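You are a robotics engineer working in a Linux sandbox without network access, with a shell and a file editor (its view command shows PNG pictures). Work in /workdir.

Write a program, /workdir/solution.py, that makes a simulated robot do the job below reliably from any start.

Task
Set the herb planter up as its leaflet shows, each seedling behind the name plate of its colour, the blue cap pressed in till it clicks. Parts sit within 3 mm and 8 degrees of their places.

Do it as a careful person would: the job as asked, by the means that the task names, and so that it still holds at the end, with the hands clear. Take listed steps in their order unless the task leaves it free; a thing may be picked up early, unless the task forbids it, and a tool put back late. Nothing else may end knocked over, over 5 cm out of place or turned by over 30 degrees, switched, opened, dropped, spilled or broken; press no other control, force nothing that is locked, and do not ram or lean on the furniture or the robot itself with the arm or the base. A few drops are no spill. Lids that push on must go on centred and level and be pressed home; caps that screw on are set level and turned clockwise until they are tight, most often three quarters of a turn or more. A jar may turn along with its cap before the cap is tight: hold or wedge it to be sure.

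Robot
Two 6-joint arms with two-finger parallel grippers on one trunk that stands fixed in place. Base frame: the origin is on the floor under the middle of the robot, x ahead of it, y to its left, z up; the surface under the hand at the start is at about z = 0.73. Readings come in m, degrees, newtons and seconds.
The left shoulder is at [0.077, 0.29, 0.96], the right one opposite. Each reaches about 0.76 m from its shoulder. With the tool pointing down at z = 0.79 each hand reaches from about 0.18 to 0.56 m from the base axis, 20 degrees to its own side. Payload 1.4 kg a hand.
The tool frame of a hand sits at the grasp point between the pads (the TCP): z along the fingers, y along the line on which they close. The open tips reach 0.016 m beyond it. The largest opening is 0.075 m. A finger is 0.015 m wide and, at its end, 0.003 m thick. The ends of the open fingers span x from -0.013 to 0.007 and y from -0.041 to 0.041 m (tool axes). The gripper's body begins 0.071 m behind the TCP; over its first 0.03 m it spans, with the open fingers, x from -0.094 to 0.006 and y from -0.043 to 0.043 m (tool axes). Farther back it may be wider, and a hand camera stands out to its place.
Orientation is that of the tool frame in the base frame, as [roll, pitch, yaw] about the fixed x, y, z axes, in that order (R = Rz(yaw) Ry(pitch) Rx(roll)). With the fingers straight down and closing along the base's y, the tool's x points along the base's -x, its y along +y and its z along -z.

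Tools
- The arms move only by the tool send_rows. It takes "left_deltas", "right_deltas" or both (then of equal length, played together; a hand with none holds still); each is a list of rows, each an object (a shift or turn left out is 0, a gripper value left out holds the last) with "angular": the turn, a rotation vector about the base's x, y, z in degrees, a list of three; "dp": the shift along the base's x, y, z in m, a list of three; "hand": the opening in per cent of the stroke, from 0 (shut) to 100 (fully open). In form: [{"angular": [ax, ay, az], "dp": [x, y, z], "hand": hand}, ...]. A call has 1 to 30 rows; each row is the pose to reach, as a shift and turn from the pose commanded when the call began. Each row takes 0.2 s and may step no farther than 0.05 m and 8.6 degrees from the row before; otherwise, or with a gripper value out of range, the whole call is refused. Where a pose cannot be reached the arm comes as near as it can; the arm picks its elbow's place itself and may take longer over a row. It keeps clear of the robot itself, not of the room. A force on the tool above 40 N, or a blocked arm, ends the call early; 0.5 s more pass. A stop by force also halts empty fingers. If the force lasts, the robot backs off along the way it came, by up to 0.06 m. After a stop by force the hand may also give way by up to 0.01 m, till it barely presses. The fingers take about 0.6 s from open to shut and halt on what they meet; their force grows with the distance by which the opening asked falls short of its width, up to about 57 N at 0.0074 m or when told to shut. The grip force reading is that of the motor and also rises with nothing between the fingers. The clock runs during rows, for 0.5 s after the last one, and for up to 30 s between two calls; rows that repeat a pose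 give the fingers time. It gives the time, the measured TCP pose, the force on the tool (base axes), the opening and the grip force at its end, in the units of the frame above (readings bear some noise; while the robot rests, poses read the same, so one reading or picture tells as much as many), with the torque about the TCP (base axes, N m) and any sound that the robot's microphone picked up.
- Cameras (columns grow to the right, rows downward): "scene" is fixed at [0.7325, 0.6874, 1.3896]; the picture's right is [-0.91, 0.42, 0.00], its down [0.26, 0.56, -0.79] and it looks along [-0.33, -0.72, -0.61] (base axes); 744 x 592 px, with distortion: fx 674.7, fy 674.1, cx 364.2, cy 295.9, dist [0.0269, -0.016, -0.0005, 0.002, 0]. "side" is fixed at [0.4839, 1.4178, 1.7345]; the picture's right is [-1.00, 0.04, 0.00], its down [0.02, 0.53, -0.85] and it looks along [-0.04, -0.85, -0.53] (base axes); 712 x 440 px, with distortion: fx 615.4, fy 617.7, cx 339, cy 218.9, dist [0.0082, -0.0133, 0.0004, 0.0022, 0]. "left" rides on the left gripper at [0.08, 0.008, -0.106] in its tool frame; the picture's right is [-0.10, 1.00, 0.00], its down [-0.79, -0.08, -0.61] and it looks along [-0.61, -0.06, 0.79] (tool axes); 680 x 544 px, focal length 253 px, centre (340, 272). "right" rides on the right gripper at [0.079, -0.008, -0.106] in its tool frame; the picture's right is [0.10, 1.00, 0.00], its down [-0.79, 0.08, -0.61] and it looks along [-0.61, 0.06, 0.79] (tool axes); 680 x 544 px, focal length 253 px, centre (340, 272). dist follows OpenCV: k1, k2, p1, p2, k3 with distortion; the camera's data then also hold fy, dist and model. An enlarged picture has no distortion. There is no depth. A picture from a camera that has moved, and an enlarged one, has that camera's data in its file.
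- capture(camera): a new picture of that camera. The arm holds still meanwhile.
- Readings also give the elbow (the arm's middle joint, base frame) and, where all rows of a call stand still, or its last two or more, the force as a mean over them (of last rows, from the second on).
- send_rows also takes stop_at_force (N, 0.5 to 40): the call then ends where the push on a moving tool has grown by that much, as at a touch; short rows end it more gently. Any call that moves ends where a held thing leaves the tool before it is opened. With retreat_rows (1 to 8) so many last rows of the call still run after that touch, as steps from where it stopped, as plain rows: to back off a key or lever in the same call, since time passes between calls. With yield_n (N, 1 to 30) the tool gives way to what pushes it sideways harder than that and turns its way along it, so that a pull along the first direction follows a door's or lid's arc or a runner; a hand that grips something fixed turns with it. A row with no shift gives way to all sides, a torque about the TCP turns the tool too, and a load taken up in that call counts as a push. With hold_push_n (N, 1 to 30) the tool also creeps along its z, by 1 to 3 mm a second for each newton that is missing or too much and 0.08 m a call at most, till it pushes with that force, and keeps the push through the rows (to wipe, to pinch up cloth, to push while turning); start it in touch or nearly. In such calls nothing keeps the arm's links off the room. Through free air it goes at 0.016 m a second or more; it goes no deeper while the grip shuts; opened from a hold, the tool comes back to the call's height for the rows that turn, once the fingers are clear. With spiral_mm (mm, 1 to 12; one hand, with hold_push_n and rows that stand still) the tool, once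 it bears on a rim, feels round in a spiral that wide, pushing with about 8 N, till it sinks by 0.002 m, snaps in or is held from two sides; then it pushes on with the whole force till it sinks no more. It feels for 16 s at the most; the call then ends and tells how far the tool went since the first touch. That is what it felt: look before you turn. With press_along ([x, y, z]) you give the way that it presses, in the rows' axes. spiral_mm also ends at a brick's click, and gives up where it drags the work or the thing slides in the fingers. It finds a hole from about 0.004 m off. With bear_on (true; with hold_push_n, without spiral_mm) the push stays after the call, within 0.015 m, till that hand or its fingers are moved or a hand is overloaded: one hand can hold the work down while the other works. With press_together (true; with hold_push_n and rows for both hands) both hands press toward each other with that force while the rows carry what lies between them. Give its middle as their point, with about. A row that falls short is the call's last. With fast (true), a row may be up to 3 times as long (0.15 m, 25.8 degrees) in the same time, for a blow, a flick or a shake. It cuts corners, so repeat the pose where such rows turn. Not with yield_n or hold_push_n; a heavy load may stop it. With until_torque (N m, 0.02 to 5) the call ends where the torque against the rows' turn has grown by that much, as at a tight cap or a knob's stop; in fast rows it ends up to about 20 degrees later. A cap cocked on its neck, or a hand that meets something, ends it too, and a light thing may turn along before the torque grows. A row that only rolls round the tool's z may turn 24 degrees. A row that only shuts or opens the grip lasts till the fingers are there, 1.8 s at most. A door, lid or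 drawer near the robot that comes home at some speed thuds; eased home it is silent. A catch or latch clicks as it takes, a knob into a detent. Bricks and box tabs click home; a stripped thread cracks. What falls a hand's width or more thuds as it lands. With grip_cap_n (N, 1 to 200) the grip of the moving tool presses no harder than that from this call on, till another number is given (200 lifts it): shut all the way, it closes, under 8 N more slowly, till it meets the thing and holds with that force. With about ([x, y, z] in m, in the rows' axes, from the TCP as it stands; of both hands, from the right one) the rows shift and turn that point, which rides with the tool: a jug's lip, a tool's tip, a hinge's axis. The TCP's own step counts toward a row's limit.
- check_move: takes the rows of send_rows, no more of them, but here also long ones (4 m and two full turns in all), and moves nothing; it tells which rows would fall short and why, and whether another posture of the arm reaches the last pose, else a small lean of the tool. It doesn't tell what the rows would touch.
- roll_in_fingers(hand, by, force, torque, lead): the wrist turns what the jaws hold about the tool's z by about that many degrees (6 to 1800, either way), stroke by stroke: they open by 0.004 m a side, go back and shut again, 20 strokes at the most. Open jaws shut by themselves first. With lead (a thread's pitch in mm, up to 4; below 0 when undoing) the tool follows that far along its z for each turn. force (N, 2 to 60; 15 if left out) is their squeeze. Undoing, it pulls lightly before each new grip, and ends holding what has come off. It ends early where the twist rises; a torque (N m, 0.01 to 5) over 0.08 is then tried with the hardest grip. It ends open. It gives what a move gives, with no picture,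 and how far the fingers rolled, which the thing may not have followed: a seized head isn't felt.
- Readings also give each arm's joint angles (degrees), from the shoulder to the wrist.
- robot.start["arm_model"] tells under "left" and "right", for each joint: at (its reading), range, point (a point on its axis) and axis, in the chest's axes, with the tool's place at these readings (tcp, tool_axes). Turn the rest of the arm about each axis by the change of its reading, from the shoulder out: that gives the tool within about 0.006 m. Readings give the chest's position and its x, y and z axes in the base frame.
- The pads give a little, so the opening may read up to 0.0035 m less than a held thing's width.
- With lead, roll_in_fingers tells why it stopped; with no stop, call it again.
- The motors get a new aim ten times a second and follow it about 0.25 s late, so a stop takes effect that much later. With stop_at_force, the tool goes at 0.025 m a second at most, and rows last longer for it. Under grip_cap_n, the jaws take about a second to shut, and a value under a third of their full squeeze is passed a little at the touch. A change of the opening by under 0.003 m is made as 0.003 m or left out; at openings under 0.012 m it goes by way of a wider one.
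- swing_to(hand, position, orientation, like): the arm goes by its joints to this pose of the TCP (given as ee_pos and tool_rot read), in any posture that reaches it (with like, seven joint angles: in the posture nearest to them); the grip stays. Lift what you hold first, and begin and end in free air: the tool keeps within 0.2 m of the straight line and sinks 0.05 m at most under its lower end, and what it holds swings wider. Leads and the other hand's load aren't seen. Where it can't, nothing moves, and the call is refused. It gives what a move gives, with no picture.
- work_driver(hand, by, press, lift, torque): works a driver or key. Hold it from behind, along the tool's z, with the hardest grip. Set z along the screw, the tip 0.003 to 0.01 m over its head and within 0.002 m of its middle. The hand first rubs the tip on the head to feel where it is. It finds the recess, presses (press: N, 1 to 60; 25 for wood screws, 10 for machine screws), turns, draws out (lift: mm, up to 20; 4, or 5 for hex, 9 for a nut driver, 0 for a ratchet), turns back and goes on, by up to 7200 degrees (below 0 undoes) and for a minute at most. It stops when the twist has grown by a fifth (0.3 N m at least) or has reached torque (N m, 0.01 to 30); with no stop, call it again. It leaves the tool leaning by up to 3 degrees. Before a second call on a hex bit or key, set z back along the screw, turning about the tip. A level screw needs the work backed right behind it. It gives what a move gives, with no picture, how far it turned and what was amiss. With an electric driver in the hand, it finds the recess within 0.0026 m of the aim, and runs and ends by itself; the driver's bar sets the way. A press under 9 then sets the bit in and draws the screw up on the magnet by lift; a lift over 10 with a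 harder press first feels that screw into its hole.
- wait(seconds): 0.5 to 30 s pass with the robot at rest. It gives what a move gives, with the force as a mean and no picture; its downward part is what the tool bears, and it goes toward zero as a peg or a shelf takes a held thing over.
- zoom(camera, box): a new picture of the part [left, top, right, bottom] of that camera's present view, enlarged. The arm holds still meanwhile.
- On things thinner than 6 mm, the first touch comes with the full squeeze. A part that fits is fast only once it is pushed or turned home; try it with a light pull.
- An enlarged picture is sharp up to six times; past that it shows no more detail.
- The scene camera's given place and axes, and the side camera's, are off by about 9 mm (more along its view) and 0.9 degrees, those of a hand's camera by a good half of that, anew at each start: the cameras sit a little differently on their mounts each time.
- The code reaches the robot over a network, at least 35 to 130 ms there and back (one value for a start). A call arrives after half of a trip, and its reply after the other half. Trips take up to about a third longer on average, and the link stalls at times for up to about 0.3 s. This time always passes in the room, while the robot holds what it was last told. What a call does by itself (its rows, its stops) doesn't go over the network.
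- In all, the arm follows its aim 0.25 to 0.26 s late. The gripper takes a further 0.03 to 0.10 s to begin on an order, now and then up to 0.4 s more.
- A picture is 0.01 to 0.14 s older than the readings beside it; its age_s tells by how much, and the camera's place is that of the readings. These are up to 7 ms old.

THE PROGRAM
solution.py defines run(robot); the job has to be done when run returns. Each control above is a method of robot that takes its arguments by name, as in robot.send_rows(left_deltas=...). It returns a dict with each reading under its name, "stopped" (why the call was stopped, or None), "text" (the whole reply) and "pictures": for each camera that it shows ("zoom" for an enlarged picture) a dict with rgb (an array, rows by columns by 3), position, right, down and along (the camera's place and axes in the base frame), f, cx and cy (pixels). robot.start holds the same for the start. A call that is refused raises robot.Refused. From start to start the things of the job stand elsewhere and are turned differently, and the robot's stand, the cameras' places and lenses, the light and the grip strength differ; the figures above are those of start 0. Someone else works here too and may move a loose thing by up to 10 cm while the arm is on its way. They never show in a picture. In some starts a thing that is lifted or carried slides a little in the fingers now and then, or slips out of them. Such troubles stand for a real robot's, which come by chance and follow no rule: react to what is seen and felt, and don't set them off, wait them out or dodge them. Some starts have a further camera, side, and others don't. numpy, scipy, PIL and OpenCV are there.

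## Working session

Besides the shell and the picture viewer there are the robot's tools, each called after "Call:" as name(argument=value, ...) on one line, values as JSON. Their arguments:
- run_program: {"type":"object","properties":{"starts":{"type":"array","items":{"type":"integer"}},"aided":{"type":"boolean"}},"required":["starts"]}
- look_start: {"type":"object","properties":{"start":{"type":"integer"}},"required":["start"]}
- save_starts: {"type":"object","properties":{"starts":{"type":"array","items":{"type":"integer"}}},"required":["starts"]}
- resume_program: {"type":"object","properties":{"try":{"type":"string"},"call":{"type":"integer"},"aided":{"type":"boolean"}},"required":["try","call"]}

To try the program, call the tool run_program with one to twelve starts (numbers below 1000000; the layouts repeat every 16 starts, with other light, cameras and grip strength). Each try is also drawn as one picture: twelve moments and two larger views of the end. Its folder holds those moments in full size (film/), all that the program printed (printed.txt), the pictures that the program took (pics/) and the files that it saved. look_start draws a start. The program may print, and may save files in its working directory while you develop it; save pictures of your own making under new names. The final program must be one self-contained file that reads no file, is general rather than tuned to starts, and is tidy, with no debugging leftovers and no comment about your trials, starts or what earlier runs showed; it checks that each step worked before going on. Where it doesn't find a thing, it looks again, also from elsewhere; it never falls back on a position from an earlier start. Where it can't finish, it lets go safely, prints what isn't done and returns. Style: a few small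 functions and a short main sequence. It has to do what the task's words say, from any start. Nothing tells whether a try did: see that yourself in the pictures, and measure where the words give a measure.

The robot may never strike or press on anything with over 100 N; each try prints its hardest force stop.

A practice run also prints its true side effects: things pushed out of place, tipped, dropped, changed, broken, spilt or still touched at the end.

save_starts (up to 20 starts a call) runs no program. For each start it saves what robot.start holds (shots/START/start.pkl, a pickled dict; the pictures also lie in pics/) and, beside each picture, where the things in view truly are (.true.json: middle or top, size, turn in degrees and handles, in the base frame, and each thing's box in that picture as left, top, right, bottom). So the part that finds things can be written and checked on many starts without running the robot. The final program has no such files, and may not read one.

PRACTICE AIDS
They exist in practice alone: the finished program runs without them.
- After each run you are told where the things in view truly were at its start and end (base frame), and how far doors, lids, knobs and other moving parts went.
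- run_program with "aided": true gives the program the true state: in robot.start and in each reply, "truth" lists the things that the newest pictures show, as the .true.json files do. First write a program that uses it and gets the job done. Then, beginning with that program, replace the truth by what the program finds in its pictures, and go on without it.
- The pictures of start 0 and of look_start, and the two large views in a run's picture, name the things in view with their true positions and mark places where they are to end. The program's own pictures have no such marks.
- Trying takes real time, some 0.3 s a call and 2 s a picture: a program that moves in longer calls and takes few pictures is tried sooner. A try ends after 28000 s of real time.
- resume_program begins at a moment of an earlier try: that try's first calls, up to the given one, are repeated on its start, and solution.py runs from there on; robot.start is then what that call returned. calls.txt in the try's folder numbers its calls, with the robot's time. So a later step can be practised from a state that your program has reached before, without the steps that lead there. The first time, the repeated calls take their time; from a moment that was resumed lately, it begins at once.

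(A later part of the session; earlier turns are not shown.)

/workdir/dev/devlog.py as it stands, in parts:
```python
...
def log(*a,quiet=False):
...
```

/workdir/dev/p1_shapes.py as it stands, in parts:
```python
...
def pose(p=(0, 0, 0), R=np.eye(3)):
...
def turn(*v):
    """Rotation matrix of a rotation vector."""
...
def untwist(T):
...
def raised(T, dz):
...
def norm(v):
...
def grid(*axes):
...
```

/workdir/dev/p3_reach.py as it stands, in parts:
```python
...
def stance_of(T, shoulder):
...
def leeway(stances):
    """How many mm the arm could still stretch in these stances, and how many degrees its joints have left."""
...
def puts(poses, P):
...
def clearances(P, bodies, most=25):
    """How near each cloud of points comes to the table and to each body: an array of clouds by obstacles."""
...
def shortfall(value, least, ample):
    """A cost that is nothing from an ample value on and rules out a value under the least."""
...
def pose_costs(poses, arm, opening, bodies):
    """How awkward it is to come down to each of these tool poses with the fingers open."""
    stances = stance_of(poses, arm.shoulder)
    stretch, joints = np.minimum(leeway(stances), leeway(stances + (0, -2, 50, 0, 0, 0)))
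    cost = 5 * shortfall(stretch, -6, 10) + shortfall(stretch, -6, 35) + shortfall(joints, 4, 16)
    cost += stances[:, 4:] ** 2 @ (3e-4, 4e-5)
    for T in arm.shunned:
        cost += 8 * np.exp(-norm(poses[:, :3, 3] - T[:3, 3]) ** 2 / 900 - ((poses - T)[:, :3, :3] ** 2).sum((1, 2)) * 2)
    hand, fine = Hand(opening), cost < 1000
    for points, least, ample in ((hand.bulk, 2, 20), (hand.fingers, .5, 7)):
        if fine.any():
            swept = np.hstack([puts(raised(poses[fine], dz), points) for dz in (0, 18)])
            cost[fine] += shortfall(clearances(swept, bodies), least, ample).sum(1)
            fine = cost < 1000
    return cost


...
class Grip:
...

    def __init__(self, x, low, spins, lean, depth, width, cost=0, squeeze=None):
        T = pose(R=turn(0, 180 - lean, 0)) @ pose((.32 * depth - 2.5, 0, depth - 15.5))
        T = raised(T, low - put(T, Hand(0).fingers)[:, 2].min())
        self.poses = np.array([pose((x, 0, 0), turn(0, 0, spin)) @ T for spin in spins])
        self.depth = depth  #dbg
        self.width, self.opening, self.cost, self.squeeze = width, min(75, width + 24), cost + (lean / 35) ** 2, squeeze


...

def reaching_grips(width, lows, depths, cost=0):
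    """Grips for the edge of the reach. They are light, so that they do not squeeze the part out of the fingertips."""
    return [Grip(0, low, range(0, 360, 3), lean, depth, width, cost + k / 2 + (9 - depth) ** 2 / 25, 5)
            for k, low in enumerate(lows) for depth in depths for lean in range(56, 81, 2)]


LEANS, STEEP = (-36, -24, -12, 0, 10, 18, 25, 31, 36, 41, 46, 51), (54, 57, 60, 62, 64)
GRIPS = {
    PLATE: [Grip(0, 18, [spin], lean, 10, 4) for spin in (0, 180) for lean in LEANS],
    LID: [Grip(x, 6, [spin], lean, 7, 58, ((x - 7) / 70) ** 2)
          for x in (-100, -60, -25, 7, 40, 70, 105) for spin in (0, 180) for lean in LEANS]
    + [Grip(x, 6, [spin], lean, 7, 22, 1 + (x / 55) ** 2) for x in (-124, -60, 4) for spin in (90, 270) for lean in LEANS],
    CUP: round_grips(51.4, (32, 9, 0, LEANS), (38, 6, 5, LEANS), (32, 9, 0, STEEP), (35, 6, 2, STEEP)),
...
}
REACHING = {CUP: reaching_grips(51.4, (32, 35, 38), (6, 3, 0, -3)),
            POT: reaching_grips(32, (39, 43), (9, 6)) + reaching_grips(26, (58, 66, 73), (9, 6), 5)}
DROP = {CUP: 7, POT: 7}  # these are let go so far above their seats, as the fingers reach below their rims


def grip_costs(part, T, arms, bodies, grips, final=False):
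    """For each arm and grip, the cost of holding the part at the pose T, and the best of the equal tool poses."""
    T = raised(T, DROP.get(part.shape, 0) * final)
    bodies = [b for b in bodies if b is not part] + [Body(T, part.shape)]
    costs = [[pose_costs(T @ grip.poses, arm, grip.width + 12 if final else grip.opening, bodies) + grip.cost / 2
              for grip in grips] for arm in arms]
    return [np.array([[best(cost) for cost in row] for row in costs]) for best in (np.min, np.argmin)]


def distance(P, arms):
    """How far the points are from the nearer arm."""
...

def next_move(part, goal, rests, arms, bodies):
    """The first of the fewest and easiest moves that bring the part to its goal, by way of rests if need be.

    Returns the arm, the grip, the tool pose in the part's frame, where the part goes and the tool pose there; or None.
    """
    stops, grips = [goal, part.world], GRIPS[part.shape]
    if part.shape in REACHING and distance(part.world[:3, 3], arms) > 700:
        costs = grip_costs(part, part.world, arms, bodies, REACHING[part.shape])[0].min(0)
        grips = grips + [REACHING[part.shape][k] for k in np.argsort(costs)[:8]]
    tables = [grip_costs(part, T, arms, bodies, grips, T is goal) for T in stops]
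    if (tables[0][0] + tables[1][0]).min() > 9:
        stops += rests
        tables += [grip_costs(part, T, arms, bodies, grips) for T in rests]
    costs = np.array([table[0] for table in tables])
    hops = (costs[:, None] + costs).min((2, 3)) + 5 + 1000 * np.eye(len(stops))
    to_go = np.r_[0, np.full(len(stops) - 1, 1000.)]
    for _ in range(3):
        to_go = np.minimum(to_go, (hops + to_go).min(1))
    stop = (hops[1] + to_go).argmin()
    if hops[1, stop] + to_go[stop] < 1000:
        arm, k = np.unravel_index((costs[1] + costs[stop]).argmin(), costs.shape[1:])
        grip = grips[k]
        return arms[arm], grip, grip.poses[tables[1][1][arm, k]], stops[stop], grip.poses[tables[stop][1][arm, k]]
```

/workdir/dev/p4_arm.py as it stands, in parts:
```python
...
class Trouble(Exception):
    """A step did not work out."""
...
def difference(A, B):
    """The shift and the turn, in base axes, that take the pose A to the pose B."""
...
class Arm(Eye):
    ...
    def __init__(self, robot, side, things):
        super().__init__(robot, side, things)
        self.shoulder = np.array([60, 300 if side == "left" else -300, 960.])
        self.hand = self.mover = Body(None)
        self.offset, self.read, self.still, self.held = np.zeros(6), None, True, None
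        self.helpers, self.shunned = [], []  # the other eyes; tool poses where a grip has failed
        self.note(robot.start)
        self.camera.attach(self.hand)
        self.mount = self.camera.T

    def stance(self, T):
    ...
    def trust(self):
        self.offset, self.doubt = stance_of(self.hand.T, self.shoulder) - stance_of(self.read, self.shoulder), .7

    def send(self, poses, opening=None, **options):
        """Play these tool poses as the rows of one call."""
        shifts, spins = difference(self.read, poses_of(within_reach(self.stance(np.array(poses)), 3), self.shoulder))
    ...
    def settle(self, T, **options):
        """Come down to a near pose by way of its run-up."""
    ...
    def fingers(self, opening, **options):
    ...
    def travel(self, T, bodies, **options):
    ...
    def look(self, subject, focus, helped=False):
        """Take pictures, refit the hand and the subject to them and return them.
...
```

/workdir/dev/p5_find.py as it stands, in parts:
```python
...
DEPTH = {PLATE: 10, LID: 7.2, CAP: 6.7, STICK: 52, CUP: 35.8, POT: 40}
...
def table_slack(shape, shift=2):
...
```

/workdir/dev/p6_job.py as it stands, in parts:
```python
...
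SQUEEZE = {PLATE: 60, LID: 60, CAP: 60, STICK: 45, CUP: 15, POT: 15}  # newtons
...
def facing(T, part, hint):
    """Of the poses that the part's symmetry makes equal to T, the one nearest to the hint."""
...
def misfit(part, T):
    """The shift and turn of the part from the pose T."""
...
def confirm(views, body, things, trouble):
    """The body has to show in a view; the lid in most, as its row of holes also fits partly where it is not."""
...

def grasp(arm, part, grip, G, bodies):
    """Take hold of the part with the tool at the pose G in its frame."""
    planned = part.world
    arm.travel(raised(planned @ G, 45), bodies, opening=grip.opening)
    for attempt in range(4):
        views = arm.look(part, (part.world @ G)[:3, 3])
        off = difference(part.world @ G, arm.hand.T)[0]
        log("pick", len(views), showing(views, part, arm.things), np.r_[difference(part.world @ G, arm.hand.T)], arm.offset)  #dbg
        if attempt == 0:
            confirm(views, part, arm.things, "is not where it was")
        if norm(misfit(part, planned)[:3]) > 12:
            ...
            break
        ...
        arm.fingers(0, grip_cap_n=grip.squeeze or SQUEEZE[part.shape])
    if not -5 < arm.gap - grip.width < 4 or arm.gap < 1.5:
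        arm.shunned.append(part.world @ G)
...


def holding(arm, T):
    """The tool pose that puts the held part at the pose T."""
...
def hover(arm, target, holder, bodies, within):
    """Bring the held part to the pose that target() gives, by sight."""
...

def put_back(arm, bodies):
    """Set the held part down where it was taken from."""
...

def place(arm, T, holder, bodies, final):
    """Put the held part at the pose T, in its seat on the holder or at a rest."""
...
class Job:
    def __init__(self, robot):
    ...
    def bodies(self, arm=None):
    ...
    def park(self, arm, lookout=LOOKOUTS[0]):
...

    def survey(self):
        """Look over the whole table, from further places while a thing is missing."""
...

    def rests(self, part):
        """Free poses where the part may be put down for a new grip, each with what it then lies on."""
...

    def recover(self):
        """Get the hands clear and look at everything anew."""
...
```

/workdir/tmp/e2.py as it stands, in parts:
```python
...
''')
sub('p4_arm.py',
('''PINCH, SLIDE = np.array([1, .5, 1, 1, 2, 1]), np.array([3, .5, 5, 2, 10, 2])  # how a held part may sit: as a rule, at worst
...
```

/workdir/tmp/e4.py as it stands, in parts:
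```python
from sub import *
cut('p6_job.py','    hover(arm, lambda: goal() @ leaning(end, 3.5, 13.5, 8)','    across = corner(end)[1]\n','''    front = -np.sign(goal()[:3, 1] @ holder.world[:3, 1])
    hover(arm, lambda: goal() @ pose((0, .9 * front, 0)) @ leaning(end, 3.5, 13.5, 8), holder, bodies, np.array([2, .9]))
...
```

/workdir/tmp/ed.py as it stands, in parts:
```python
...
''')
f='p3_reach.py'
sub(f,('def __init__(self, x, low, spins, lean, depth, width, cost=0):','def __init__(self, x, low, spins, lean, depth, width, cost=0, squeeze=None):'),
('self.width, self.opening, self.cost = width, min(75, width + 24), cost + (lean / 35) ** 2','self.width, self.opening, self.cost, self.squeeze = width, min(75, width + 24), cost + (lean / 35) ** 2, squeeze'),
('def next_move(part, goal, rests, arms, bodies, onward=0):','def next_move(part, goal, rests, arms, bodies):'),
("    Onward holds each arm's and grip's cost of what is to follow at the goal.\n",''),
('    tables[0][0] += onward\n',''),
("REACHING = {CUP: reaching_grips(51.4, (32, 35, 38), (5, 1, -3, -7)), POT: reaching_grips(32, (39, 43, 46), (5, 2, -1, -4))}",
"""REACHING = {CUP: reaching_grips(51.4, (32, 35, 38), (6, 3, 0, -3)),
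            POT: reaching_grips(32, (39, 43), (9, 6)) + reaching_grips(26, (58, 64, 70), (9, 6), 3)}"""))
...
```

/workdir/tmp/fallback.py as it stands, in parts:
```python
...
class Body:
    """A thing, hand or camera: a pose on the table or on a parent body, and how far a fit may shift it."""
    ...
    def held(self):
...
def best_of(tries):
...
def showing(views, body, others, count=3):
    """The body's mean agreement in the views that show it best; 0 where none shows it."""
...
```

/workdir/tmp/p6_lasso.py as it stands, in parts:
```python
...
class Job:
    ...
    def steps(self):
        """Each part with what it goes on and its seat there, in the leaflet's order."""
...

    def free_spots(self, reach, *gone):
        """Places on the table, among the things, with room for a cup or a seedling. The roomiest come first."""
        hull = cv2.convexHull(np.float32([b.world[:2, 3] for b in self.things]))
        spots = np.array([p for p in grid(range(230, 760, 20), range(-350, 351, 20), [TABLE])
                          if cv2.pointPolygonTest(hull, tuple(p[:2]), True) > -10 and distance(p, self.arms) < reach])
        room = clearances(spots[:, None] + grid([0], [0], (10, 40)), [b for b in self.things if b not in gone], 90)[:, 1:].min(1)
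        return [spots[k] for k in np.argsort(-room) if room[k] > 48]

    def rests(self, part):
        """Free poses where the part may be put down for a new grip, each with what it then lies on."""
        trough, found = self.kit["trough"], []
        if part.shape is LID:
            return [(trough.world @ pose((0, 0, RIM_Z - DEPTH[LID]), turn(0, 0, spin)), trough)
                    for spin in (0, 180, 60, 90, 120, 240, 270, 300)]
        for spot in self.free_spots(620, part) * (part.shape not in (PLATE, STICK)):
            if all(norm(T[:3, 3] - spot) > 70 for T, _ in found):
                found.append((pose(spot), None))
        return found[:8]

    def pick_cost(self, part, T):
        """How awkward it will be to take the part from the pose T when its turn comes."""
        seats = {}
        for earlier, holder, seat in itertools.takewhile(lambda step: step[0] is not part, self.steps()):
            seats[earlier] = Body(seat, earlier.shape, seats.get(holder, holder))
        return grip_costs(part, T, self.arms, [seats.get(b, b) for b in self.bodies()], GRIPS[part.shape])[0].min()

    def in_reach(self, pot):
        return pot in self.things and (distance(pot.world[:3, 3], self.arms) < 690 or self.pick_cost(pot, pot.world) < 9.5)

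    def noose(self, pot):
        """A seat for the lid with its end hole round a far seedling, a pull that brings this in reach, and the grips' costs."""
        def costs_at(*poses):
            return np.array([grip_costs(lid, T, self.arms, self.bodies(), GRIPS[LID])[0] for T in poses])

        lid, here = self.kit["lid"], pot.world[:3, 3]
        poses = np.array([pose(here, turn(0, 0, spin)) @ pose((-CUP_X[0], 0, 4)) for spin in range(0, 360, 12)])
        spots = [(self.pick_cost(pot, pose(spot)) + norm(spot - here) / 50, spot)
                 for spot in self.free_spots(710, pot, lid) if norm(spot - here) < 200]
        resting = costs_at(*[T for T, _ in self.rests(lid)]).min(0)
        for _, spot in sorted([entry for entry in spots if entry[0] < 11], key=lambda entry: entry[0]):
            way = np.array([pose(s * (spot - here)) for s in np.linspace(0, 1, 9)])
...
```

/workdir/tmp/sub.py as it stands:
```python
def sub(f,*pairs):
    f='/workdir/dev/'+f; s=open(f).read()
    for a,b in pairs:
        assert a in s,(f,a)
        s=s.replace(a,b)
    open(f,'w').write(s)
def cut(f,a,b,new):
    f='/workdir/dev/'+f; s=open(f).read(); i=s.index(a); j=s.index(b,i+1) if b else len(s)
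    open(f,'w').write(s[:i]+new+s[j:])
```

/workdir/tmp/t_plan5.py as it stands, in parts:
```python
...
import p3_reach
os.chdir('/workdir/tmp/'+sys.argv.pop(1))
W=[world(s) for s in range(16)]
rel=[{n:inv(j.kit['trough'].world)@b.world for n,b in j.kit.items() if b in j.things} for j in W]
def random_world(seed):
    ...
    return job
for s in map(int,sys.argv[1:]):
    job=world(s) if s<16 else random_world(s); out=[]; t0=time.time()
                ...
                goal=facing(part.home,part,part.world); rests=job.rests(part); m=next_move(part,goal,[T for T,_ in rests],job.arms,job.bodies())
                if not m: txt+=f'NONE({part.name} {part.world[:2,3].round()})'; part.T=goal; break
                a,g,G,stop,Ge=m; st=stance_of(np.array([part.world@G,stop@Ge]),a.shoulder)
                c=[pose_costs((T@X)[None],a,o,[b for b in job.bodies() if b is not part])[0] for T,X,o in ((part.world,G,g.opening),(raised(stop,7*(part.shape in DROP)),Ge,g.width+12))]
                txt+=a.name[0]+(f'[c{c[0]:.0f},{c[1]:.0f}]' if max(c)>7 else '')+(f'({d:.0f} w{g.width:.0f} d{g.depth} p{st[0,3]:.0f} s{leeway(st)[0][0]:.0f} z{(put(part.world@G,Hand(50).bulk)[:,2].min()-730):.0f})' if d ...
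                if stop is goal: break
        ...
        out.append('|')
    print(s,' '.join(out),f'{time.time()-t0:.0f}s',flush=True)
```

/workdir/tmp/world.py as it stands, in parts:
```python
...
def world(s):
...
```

```bash
cd /workdir/tmp; mkdir -p bak1; cp ../dev/p*.py bak1/; cat > e.py <<'E'
from sub import *
sub('p3_reach.py',
('''    cost = 5 * shortfall(stretch, -6, 10)''','''    stretch = np.minimum(stretch, np.maximum(stretch - arm.lack, -6))
    cost = 5 * shortfall(stretch, -6, 10)'''),
('''    def __init__(self, x, low, spins, lean, depth, width, cost=0, squeeze=None):''','''    def __init__(self, x, low, spins, lean, depth, width, cost=0):'''),
('''        self.width, self.opening, self.cost, self.squeeze = width, min(75, width + 24), cost + (lean / 35) ** 2, squeeze
''','''        self.width, self.opening, self.cost = width, min(75, width + 24), cost + (lean / 35) ** 2
'''),
('''def next_move(part, goal, rests, arms, bodies):
    """The first of the fewest and easiest moves that bring the part to its goal, by way of rests if need be.

''','''def next_move(part, goal, rests, arms, bodies, onward=0):
    """The first of the fewest and easiest moves that bring the part to its goal, by way of rests if need be.

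    For each arm and grip, `onward` may give the cost of going on from the goal.
'''),
('''    if part.shape in REACHING and distance(part.world[:3, 3], arms) > 700:
        costs = grip_costs(part, part.world, arms, bodies, REACHING[part.shape])[0].min(0)
        grips = grips + [REACHING[part.shape][k] for k in np.argsort(costs)[:8]]
    tables = [grip_costs(part, T, arms, bodies, grips, T is goal) for T in stops]
''','''    tables = [grip_costs(part, T, arms, bodies, T is goal) for T in stops]
    tables[0][0] += onward
'''),
('''[grip_costs(part, T, arms, bodies, grips) for T in rests]''','''[grip_costs(part, T, arms, bodies) for T in rests]'''),
('''def grip_costs(part, T, arms, bodies, grips, final=False):''','''def grip_costs(part, T, arms, bodies, final=False):'''),
('''              for grip in grips] for arm in arms]''','''              for grip in GRIPS[part.shape]] for arm in arms]'''),
('''    stops, grips = [goal, part.world], GRIPS[part.shape]
''','''    stops = [goal, part.world]
'''),
('''        grip = grips[k]
''','''        grip = GRIPS[part.shape][k]
'''))
cut('p3_reach.py','def reaching_grips','LEANS, STEEP','')
cut('p3_reach.py','REACHING = {','DROP = {','')
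s=open('/workdir/dev/p3_reach.py').read()
s+='''

TUG, RIM_OPENING = np.array([-60., 0, 0]), 28


def rim_pinch(cup, arms, bodies):
    """How a far cup is best tugged nearer: the arm, the way it faces and the tool pose in that frame; or None.

    The hand lies on its side, with one finger above the near edge of the rim and one below it.
    """
    headings = np.array([pose(cup.world[:3, 3], turn(0, 0, spin)) for spin in range(0, 360, 5)])
    others = [b for b in bodies if b is not cup]
    crowding = shortfall(clearances(puts(headings, CUP.skin + TUG), others)[:, 1:], 5, 25).sum(1)
    options = []
    for arm, lean, roll in itertools.product(arms, (66, 71, 76), (-90, 90)):
        G = pose((-17.5, 0, 42), turn(0, 180 - lean, 0) @ turn(0, 0, roll)) @ pose((-1.5, 0, -14))
        costs = crowding + sum(pose_costs(headings @ pose(s * TUG) @ G, arm, RIM_OPENING, others) for s in (0, .7, 1.4))
        options.append((-costs.min(), (arm, headings[costs.argmin()], G)))
    return best_of(options) if max(merit for merit, _ in options) > -1000 else None
'''
open('/workdir/dev/p3_reach.py','w').write(s)
sub('p4_arm.py',
('''        self.helpers, self.shunned = [], []  # the other eyes; tool poses where a grip has failed
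''','''        self.helpers, self.shunned = [], []  # the other eyes; tool poses where a grip has failed
        self.radial_offsets, self.lack = [], 0  # an arm that stops short of its readings lacks twice that at full stretch
'''),
('''stance_of(self.read, self.shoulder), .7
''','''stance_of(self.read, self.shoulder), .7
        self.radial_offsets.append(self.offset[1])
        self.lack = max(0, -2 * np.median(self.radial_offsets))
'''))
cut('p6_job.py','def grasp(','    if not -5 < arm.gap','''def approach(arm, part, G, opening, bodies):
    """Bring the open hand to the pose G in the part's frame, by sight. Returns whether it got there."""
    planned = part.world
    arm.travel(raised(planned @ G, 45), bodies, opening=opening)
    for attempt in range(4):
        views = arm.look(part, (part.world @ G)[:3, 3])
        off = difference(part.world @ G, arm.hand.T)[0]
        log("pick", len(views), showing(views, part, arm.things), np.r_[difference(part.world @ G, arm.hand.T)], arm.offset)  #dbg
        if attempt == 0:
            confirm(views, part, arm.things, "is not where it was")
        if norm(misfit(part, planned)[:3]) > 12:
            raise Trouble(f"the {part.name} has been moved")
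        if attempt == 3 or norm(off) < 2.5 or attempt and off[2] > 9:
            return norm(off) < 7
        arm.settle(part.world @ G)


def grasp(arm, part, grip, G, bodies):
    """Take hold of the part with the tool at the pose G in its frame."""
    planned = part.world
    if approach(arm, part, G, grip.opening, bodies):
        arm.fingers(0, grip_cap_n=SQUEEZE[part.shape])
''')
sub('p6_job.py',
('''def put_back(arm, bodies):''','''def tug(arm, cup, heading, G, bodies):
    """Pinch the rim of a far cup and draw it along the table."""
    def tool(share, lift=0):
        return raised(cup.world @ pose(share * TUG) @ G, lift)

    cup.T = heading
    if not approach(arm, cup, pose(.4 * TUG) @ G, RIM_OPENING, bodies):
        raise Trouble(f"the hand does not get to the {cup.name}")
    for _ in range(3):
        if norm(difference(tool(0), arm.hand.T)[0]) > 2:
            arm.move(tool(0), 5)
            log("tug in", np.r_[difference(tool(0), arm.hand.T)])  #dbg
    arm.fingers(0, grip_cap_n=8)
    caught = 4 < arm.gap < 14
    log("tug gap", arm.gap); arm.look(None, cup.world[:3, 3], helped=True)  #dbg
    if caught:
        arm.move(tool(1, 3), 8)
        cup.T, cup.slack = cup.T @ pose(TUG), table_slack(CUP, 4)
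        log("tug out", arm.gap, np.r_[difference(tool(0), arm.hand.T)]); arm.look(None, cup.world[:3, 3], helped=True)  #dbg
    arm.fingers(RIM_OPENING)
    arm.move(tool(.4), 8)
    arm.move(tool(.4, 45))
    if not caught:
        raise Trouble(f"the fingers missed the {cup.name}")


def drag(arm, pot, seat, pull, bodies):
    """Lower a hole of the held lid over a far seedling, draw it along the table and lift the lid off it again."""
    hover(arm, lambda: raised(pot.world @ seat, POT.plant), pot, bodies, 1.5)
    arm.move(holding(arm, pot.world @ seat), 10)
    arm.look(pot, pot.world[:3, 3], helped=True)
    log("noose", misfit(arm.held, pot.world @ seat), untwist(arm.held.parent.T))  #dbg
    if np.abs(misfit(arm.held, pot.world @ seat)).max() < 9:
        arm.move(holding(arm, pose(pull + 7 * pull / norm(pull)) @ pot.world @ seat), 10)
        pot.T, pot.slack = pose(pull) @ pot.T, table_slack(POT, 5)
        arm.look(pot, pot.world[:3, 3], helped=True)
        log("pulled", misfit(arm.held, pot.world @ seat), untwist(arm.held.parent.T))  #dbg
        arm.move(holding(arm, raised(pot.world @ seat, 8)), 5)
        log("centred", misfit(arm.held, pot.world @ seat))  #dbg
    arm.move(holding(arm, raised(pot.world @ seat, POT.plant + 10)), 10)
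    confirm(arm.look(pot, pot.world[:3, 3], helped=True), pot, arm.things, "is not where it was drawn to")
    log("drawn", pot.T[:3, 3])  #dbg


def put_back(arm, bodies):'''))
cut('p6_job.py','    def rests(self, part):','    def recover(self):','''    def free_spots(self, reach, *gone):
        """Places on the table, among the things, with room for a cup or a seedling. The roomiest come first."""
        hull = cv2.convexHull(np.float32([b.world[:2, 3] for b in self.things]))
        spots = np.array([p for p in grid(range(230, 760, 20), range(-350, 351, 20), [TABLE])
                          if cv2.pointPolygonTest(hull, tuple(p[:2]), True) > -10 and distance(p, self.arms) < reach])
        others = [b for b in self.things if b not in gone]
        room = clearances(spots[:, None] + grid([0], [0], (10, 40)), others, 90)[:, 1:].min(1)
        return [spots[k] for k in np.argsort(-room) if room[k] > 48]

    def rests(self, part):
        """Free poses where the part may be put down for a new grip, each with what it then lies on."""
        trough, found = self.kit["trough"], []
        if part.shape is LID:
            return [(trough.world @ pose((0, 0, RIM_Z - DEPTH[LID]), turn(0, 0, side * spin)), trough)
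                    for side in (1, -1) for spin in (40, 65, 90, 115, 140)]
        for spot in self.free_spots(620, part) if part.shape not in (PLATE, STICK) else ():
            if all(norm(T[:3, 3] - spot) > 70 for T, _ in found):
                found.append((pose(spot), None))
        return found[:8]

    def pick_cost(self, part, T):
        """How awkward it is to take the part from the pose T once all other parts are in place."""
        seats = {}
        for b in self.kit.values():
            seats[b] = Body(b.seat, b.shape, seats[b.holder]) if b.holder and b is not part else b
        return grip_costs(part, T, self.arms, [seats.get(b, b) for b in self.bodies()])[0].min()

    def too_far(self, part):
        return part in self.things and distance(part.world[:3, 3], self.arms) > 680 and self.pick_cost(part, part.world) > 8

    def noose(self, pot):
        """A pose of the lid with its end hole round a far seedling, a pull that brings this in reach, and the grips' costs."""
        def costs_at(poses):
            return np.array([grip_costs(lid, T, self.arms, self.bodies())[0] for T in poses])

        lid, here = self.kit["lid"], pot.world[:3, 3]
        poses = np.array([pose(here, turn(0, 0, spin)) @ pose((-CUP_X[0], 0, 3)) for spin in range(0, 360, 12)])
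        spots = [(self.pick_cost(pot, pose(spot)) + norm(spot - here) / 50, spot)
                 for spot in self.free_spots(710, pot, lid) if 30 < norm(spot - here) < 200]
        resting = costs_at([T for T, _ in self.rests(lid)]).min(0)
        for _, spot in sorted([entry for entry in spots if entry[0] < 11], key=lambda entry: entry[0])[:8]:
            way = np.array([pose(share * (spot - here)) for share in np.linspace(0, 1, 9)])
            swept = np.hstack([puts(shift @ poses, LID.skin) for shift in way])
            clear = poses[clearances(swept, [b for b in self.bodies() if b not in (lid, pot)])[:, 1:].min(1) > 12]
            options = [(T, spot - here, resting + costs_at(way[::4] @ T).sum(0)) for T in clear]
            if any(costs.min() < 30 for _, _, costs in options):
                return min(options, key=lambda option: option[2].min())

    def take_up(self, part):
        """Pick the part up for the move to its seat, or to a rest from where it can be taken there.

        Before the lid goes on, it is taken to any seedling that is too far for the fingers.
        """
        goal, holder, onward = facing(part.home, part, part.world), part.holder, 0
        for pot in filter(self.too_far, self.steps[-1] if part.shape is LID and part.troubles < 5 else ()):
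            if found := self.noose(pot):
                holder, (goal, self.pull, onward) = pot, found
                log("noose for", pot.name, self.pull, onward.min(), [arm.lack for arm in self.arms])  #dbg
        rests = self.rests(part)
        move = next_move(part, goal, [T for T, _ in rests], self.arms, self.bodies(), onward)
        if not move:
            raise Trouble(f"the {part.name} is out of reach")
        arm, grip, G, stop, G_end = move
        log(part.name, arm.name, "final" if stop is goal else "rest", "width", grip.width, "depth", grip.depth, arm.stance(part.world @ G), arm.stance(stop @ G_end))  #dbg
        on = holder if stop is goal else next(b for T, b in rests if T is stop)
        self.plan = arm, (inv(on.world) if on else np.eye(4)) @ stop @ G_end @ inv(G), on, stop is goal
        grasp(arm, part, grip, G, self.make_room(arm))
        arm.move(raised(arm.hand.T, 45))

    def rake(self, arm, seat, pot):
        """Draw a far seedling nearer with the held lid, which is then to rest on the trough."""
        rests, arm.meant = self.rests(arm.held), pot.world @ seat
        costs = pose_costs(np.array([holding(arm, T) for T, _ in rests]), arm, arm.gap + 12, self.bodies(arm))
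        T, trough = rests[costs.argmin()]
        self.plan = arm, inv(trough.world) @ T, trough, False
        drag(arm, pot, seat, self.pull, self.bodies(arm))

    def carry(self, part):
        """Move the part to its seat, or a stage nearer to it."""
        for body in (part, part.holder):
            if body not in self.things:
                raise Trouble(f"the {body.name} is not to be seen")
        if part.shape is CUP and not part.held and self.too_far(part):
            if found := rim_pinch(part, self.arms, self.bodies()):
                log("tug", part.name, found[0].name, found[0].lack, found[0].stance(found[1] @ found[2]))  #dbg
                return tug(found[0], part, *found[1:], self.make_room(found[0]))
        if not part.held:
            self.take_up(part)
        if self.plan[2] in self.steps[-1]:
            self.rake(*self.plan[:3])
        arm, T, on, final = self.plan
        place(arm, on.world @ T if on else T, on, self.bodies(arm), final)

''')
sub('p6_job.py',
('''    def survey(self):''','''    def make_room(self, arm):
        """Park the other arm. Returns what this one has to keep clear of."""
        self.park(self.arms[arm is self.arms[0]])
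        return self.bodies(arm)

    def survey(self):'''))
E
python3 e.py; cat > t_plan6.py <<'E'
from world import *
os.chdir('/workdir/tmp/'+sys.argv.pop(1))
src=open('/workdir/tmp/t_plan5.py').read(); exec(src[src.index('W=[world'):src.index('for s in map')])
LACK={1:(0,9),3:(5,5),4:(0,3),5:(0,17),7:(0,8),8:(17,12),9:(8,15),10:(5,3),12:(0,15),14:(5,0),15:(4,0)}
for s in map(int,sys.argv[1:]):
    job=world(s) if s<16 else random_world(s); out=[]; t0=time.time()
    for a,l in zip(job.arms,LACK.get(s%16,(0,0))): a.lack=l
    for step in job.steps:
        todo=[p for p in step if p in job.things]
        while todo:
            part=min(todo,key=job.turn_of); txt=''; todo.remove(part); d=distance(part.world[:3,3],job.arms)
            for _ in range(6):
                if part.shape is CUP and job.too_far(part):
                    f=rim_pinch(part,job.arms,job.bodies())
                    if f:
                        st=f[0].stance(f[1]@f[2]); txt+=f'TUG({d:.0f} {f[0].name[0]} p{st[3]:.0f} t{st[4]:.0f} r{st[5]:.0f} s{leeway(st)[0]:.0f})'; part.T=f[1]@pose(TUG); d=distance(part.world[:3,3],job.arms); continue
                    txt+='NOTUG'
                goal=facing(part.home,part,part.world); onward=0; on=None
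                for pot in filter(job.too_far,job.steps[-1] if part.shape is LID else ()):
                    f=job.noose(pot)
                    if f: on,(goal,pull,onward)=pot,f
                    else: txt+=f'NONOOSE({distance(pot.world[:3,3],job.arms):.0f})'
                rests=job.rests(part); m=next_move(part,goal,[T for T,_ in rests],job.arms,job.bodies(),onward)
                if not m: txt+=f'NONE({part.name} {part.world[:2,3].round()})'; part.T=facing(part.home,part,part.world); break
                a,g,G,stop,Ge=m; st=stance_of(np.array([part.world@G,stop@Ge]),a.shoulder)
                c=[pose_costs((T@X)[None],a,o,[b for b in job.bodies() if b is not part])[0] for T,X,o in ((part.world,G,g.opening),(raised(stop,7*(part.shape in DROP)),Ge,g.width+12))]
                txt+=a.name[0]+(f'[c{c[0]:.0f},{c[1]:.0f}]' if max(c)>7 else '')+(f'({d:.0f} d{g.depth} p{st[0,3]:.0f} s{leeway(st)[0][0]:.0f})' if d>700 and part.shape is not LID else ''); part.T=stop@Ge@inv(G)
                if stop is goal and on:
                    txt+=f'NOOSE({distance(on.world[:3,3],job.arms):.0f} pull{pull[:2].round()} x{G[0,3]:.0f} c{onward.min():.0f})'; on.T=pose(pull)@on.T
                    costs=pose_costs(np.array([T@G for T,_ in rests]),a,70,[b for b in job.bodies() if b is not part]); part.T=rests[costs.argmin()][0]
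                elif stop is goal: break
            out.append(txt)
        out.append('|')
    print(s,' '.join(out),f'{time.time()-t0:.0f}s',flush=True)
E
(python3 t_plan6.py a 0 1 2 3 4 6 7 8 > r1.txt 2>&1 &) ; python3 t_plan6.py b 5 9 10 11 12 13 14 15 > r2.txt 2>&1; sleep 10; cat r1.txt r2.txt
```

```text
0 l r l | r | r | r | l l l(708 d9 p122 s11) | r l r | 5s
1 l l l | ll | r | l | l l l | r r r | 11s
2 l r l | r | r | r | l l l(714 d9 p120 s13) | r r l | 5s
3 l l l | l | r | l | l l l | r r r(731 d6 p116 s9) | 4s
4 r r r | l | r | r | l l l | r r r | 4s
6 l r l | r | r | r | r l l(730 d6 p116 s9) | r l r | 5s
7 l r l | rl | r | r | l l l | r r r | 12s
8 r l r | l | r | r | l l r | r r r | 5s
5 l r r | rl[c0,7]NOOSE(753 pull[-96.  92.] x46 c15)rr | r | r | l l l | r r l | 38s
9 l l l | l | r | l | l l l | r l r | 5s
10 l l l | ll | r | l | l l l | r r r(712 d9 p120 s15) | 9s
11 l l l | l | r | l | l l l | r r r(709 d9 p120 s19) | 4s
12 l l l | l | r | l | l l l | r r l | 5s
13 l r l | rr | r | r | l l TUG(742 r p116 t-20 r-99 s25)r(701 d9 p123 s18) | l r r | 11s
14 l l l | ll | r | l | l l l | r r r(717 d6 p121 s10) | 8s
15 r l l | r | r | r | l l TUG(746 l p115 t11 r95 s38)l | l r r | 4s
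```

```bash
cd /workdir; ls; ls dev tmp | head -100; cat solution.py; cat dev/exp.py; wc -l dev/p*.py
```

```text
dev
pics
runs
shots
solution.py
start0
tmp
dev:
__pycache__
base.py
dbg.py
devlog.py
exp.py
exp_main.py
geo.py
head.txt
lab.py
p1_shapes.py
p2_fit.py
p3_reach.py
p4_arm.py
p5_find.py
p6_job.py
vis.py

tmp:
__pycache__
a
a.png
b
b.png
ba.py
ba2.py
bak1
bias.py
build.py
c36.png
c37.png
c42.png
c43.png
cams.pkl
cap.pkl
colours.py
cup.pkl
det.sh
e.py
e1.py
e10.py
e11.py
e2.py
e3.py
e4.py
e5.py
e6.py
e7.py
e8.py
e9.py
ed.py
err_007_start15.pkl
err_007_start23.pkl
errfit.py
errm.py
errmodel.py
fallback.py
findstat.py
fing.py
fing2.py
fitgeo.py
g.jpg
grid.py
hands.pkl
inhand.py
lg.sh
lid.pkl
log.txt
m0.png
m1.png
m2.png
m3.png
m5.png
montage.py
offs.py
p6_lasso.py
picof.py
pl.png
plates.py
pot.pkl
r1.txt
r2.txt
rp1.py
selfT.pkl
show.py
sl.sh
slid.py
sol_test.py
stat.py
stick.pkl
stub.py
sub.py
sv.py
sv34.png
sv37.png
t_cap.py
t_col.py
t_cp.py
t_cp2.py
t_desc.py
import sys
sys.path.insert(0,'/workdir/dev')
from exp import run
import p6_job,devlog,os,re,traceback
def run(robot):
    try:
        if os.path.exists('/workdir/dev/limit.txt'):
            keep=eval(open('/workdir/dev/limit.txt').read())
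            p6_job.LEAFLET[:]=[s for k,s in enumerate(p6_job.LEAFLET) if k in keep]
        if os.path.exists('/workdir/dev/resume.txt'):
            path=open('/workdir/dev/resume.txt').read().strip(); r=devlog.Counting(robot,int(re.findall(r'cp(\d+)',path)[0]))
            p6_job.main(devlog.restore(path,r))
        else: p6_job.run(devlog.Counting(robot))
    except Exception:
        devlog.log(traceback.format_exc()); raise
  250 dev/p1_shapes.py
  312 dev/p2_fit.py
  177 dev/p3_reach.py
  249 dev/p4_arm.py
  164 dev/p5_find.py
  461 dev/p6_job.py
 1613 total
```

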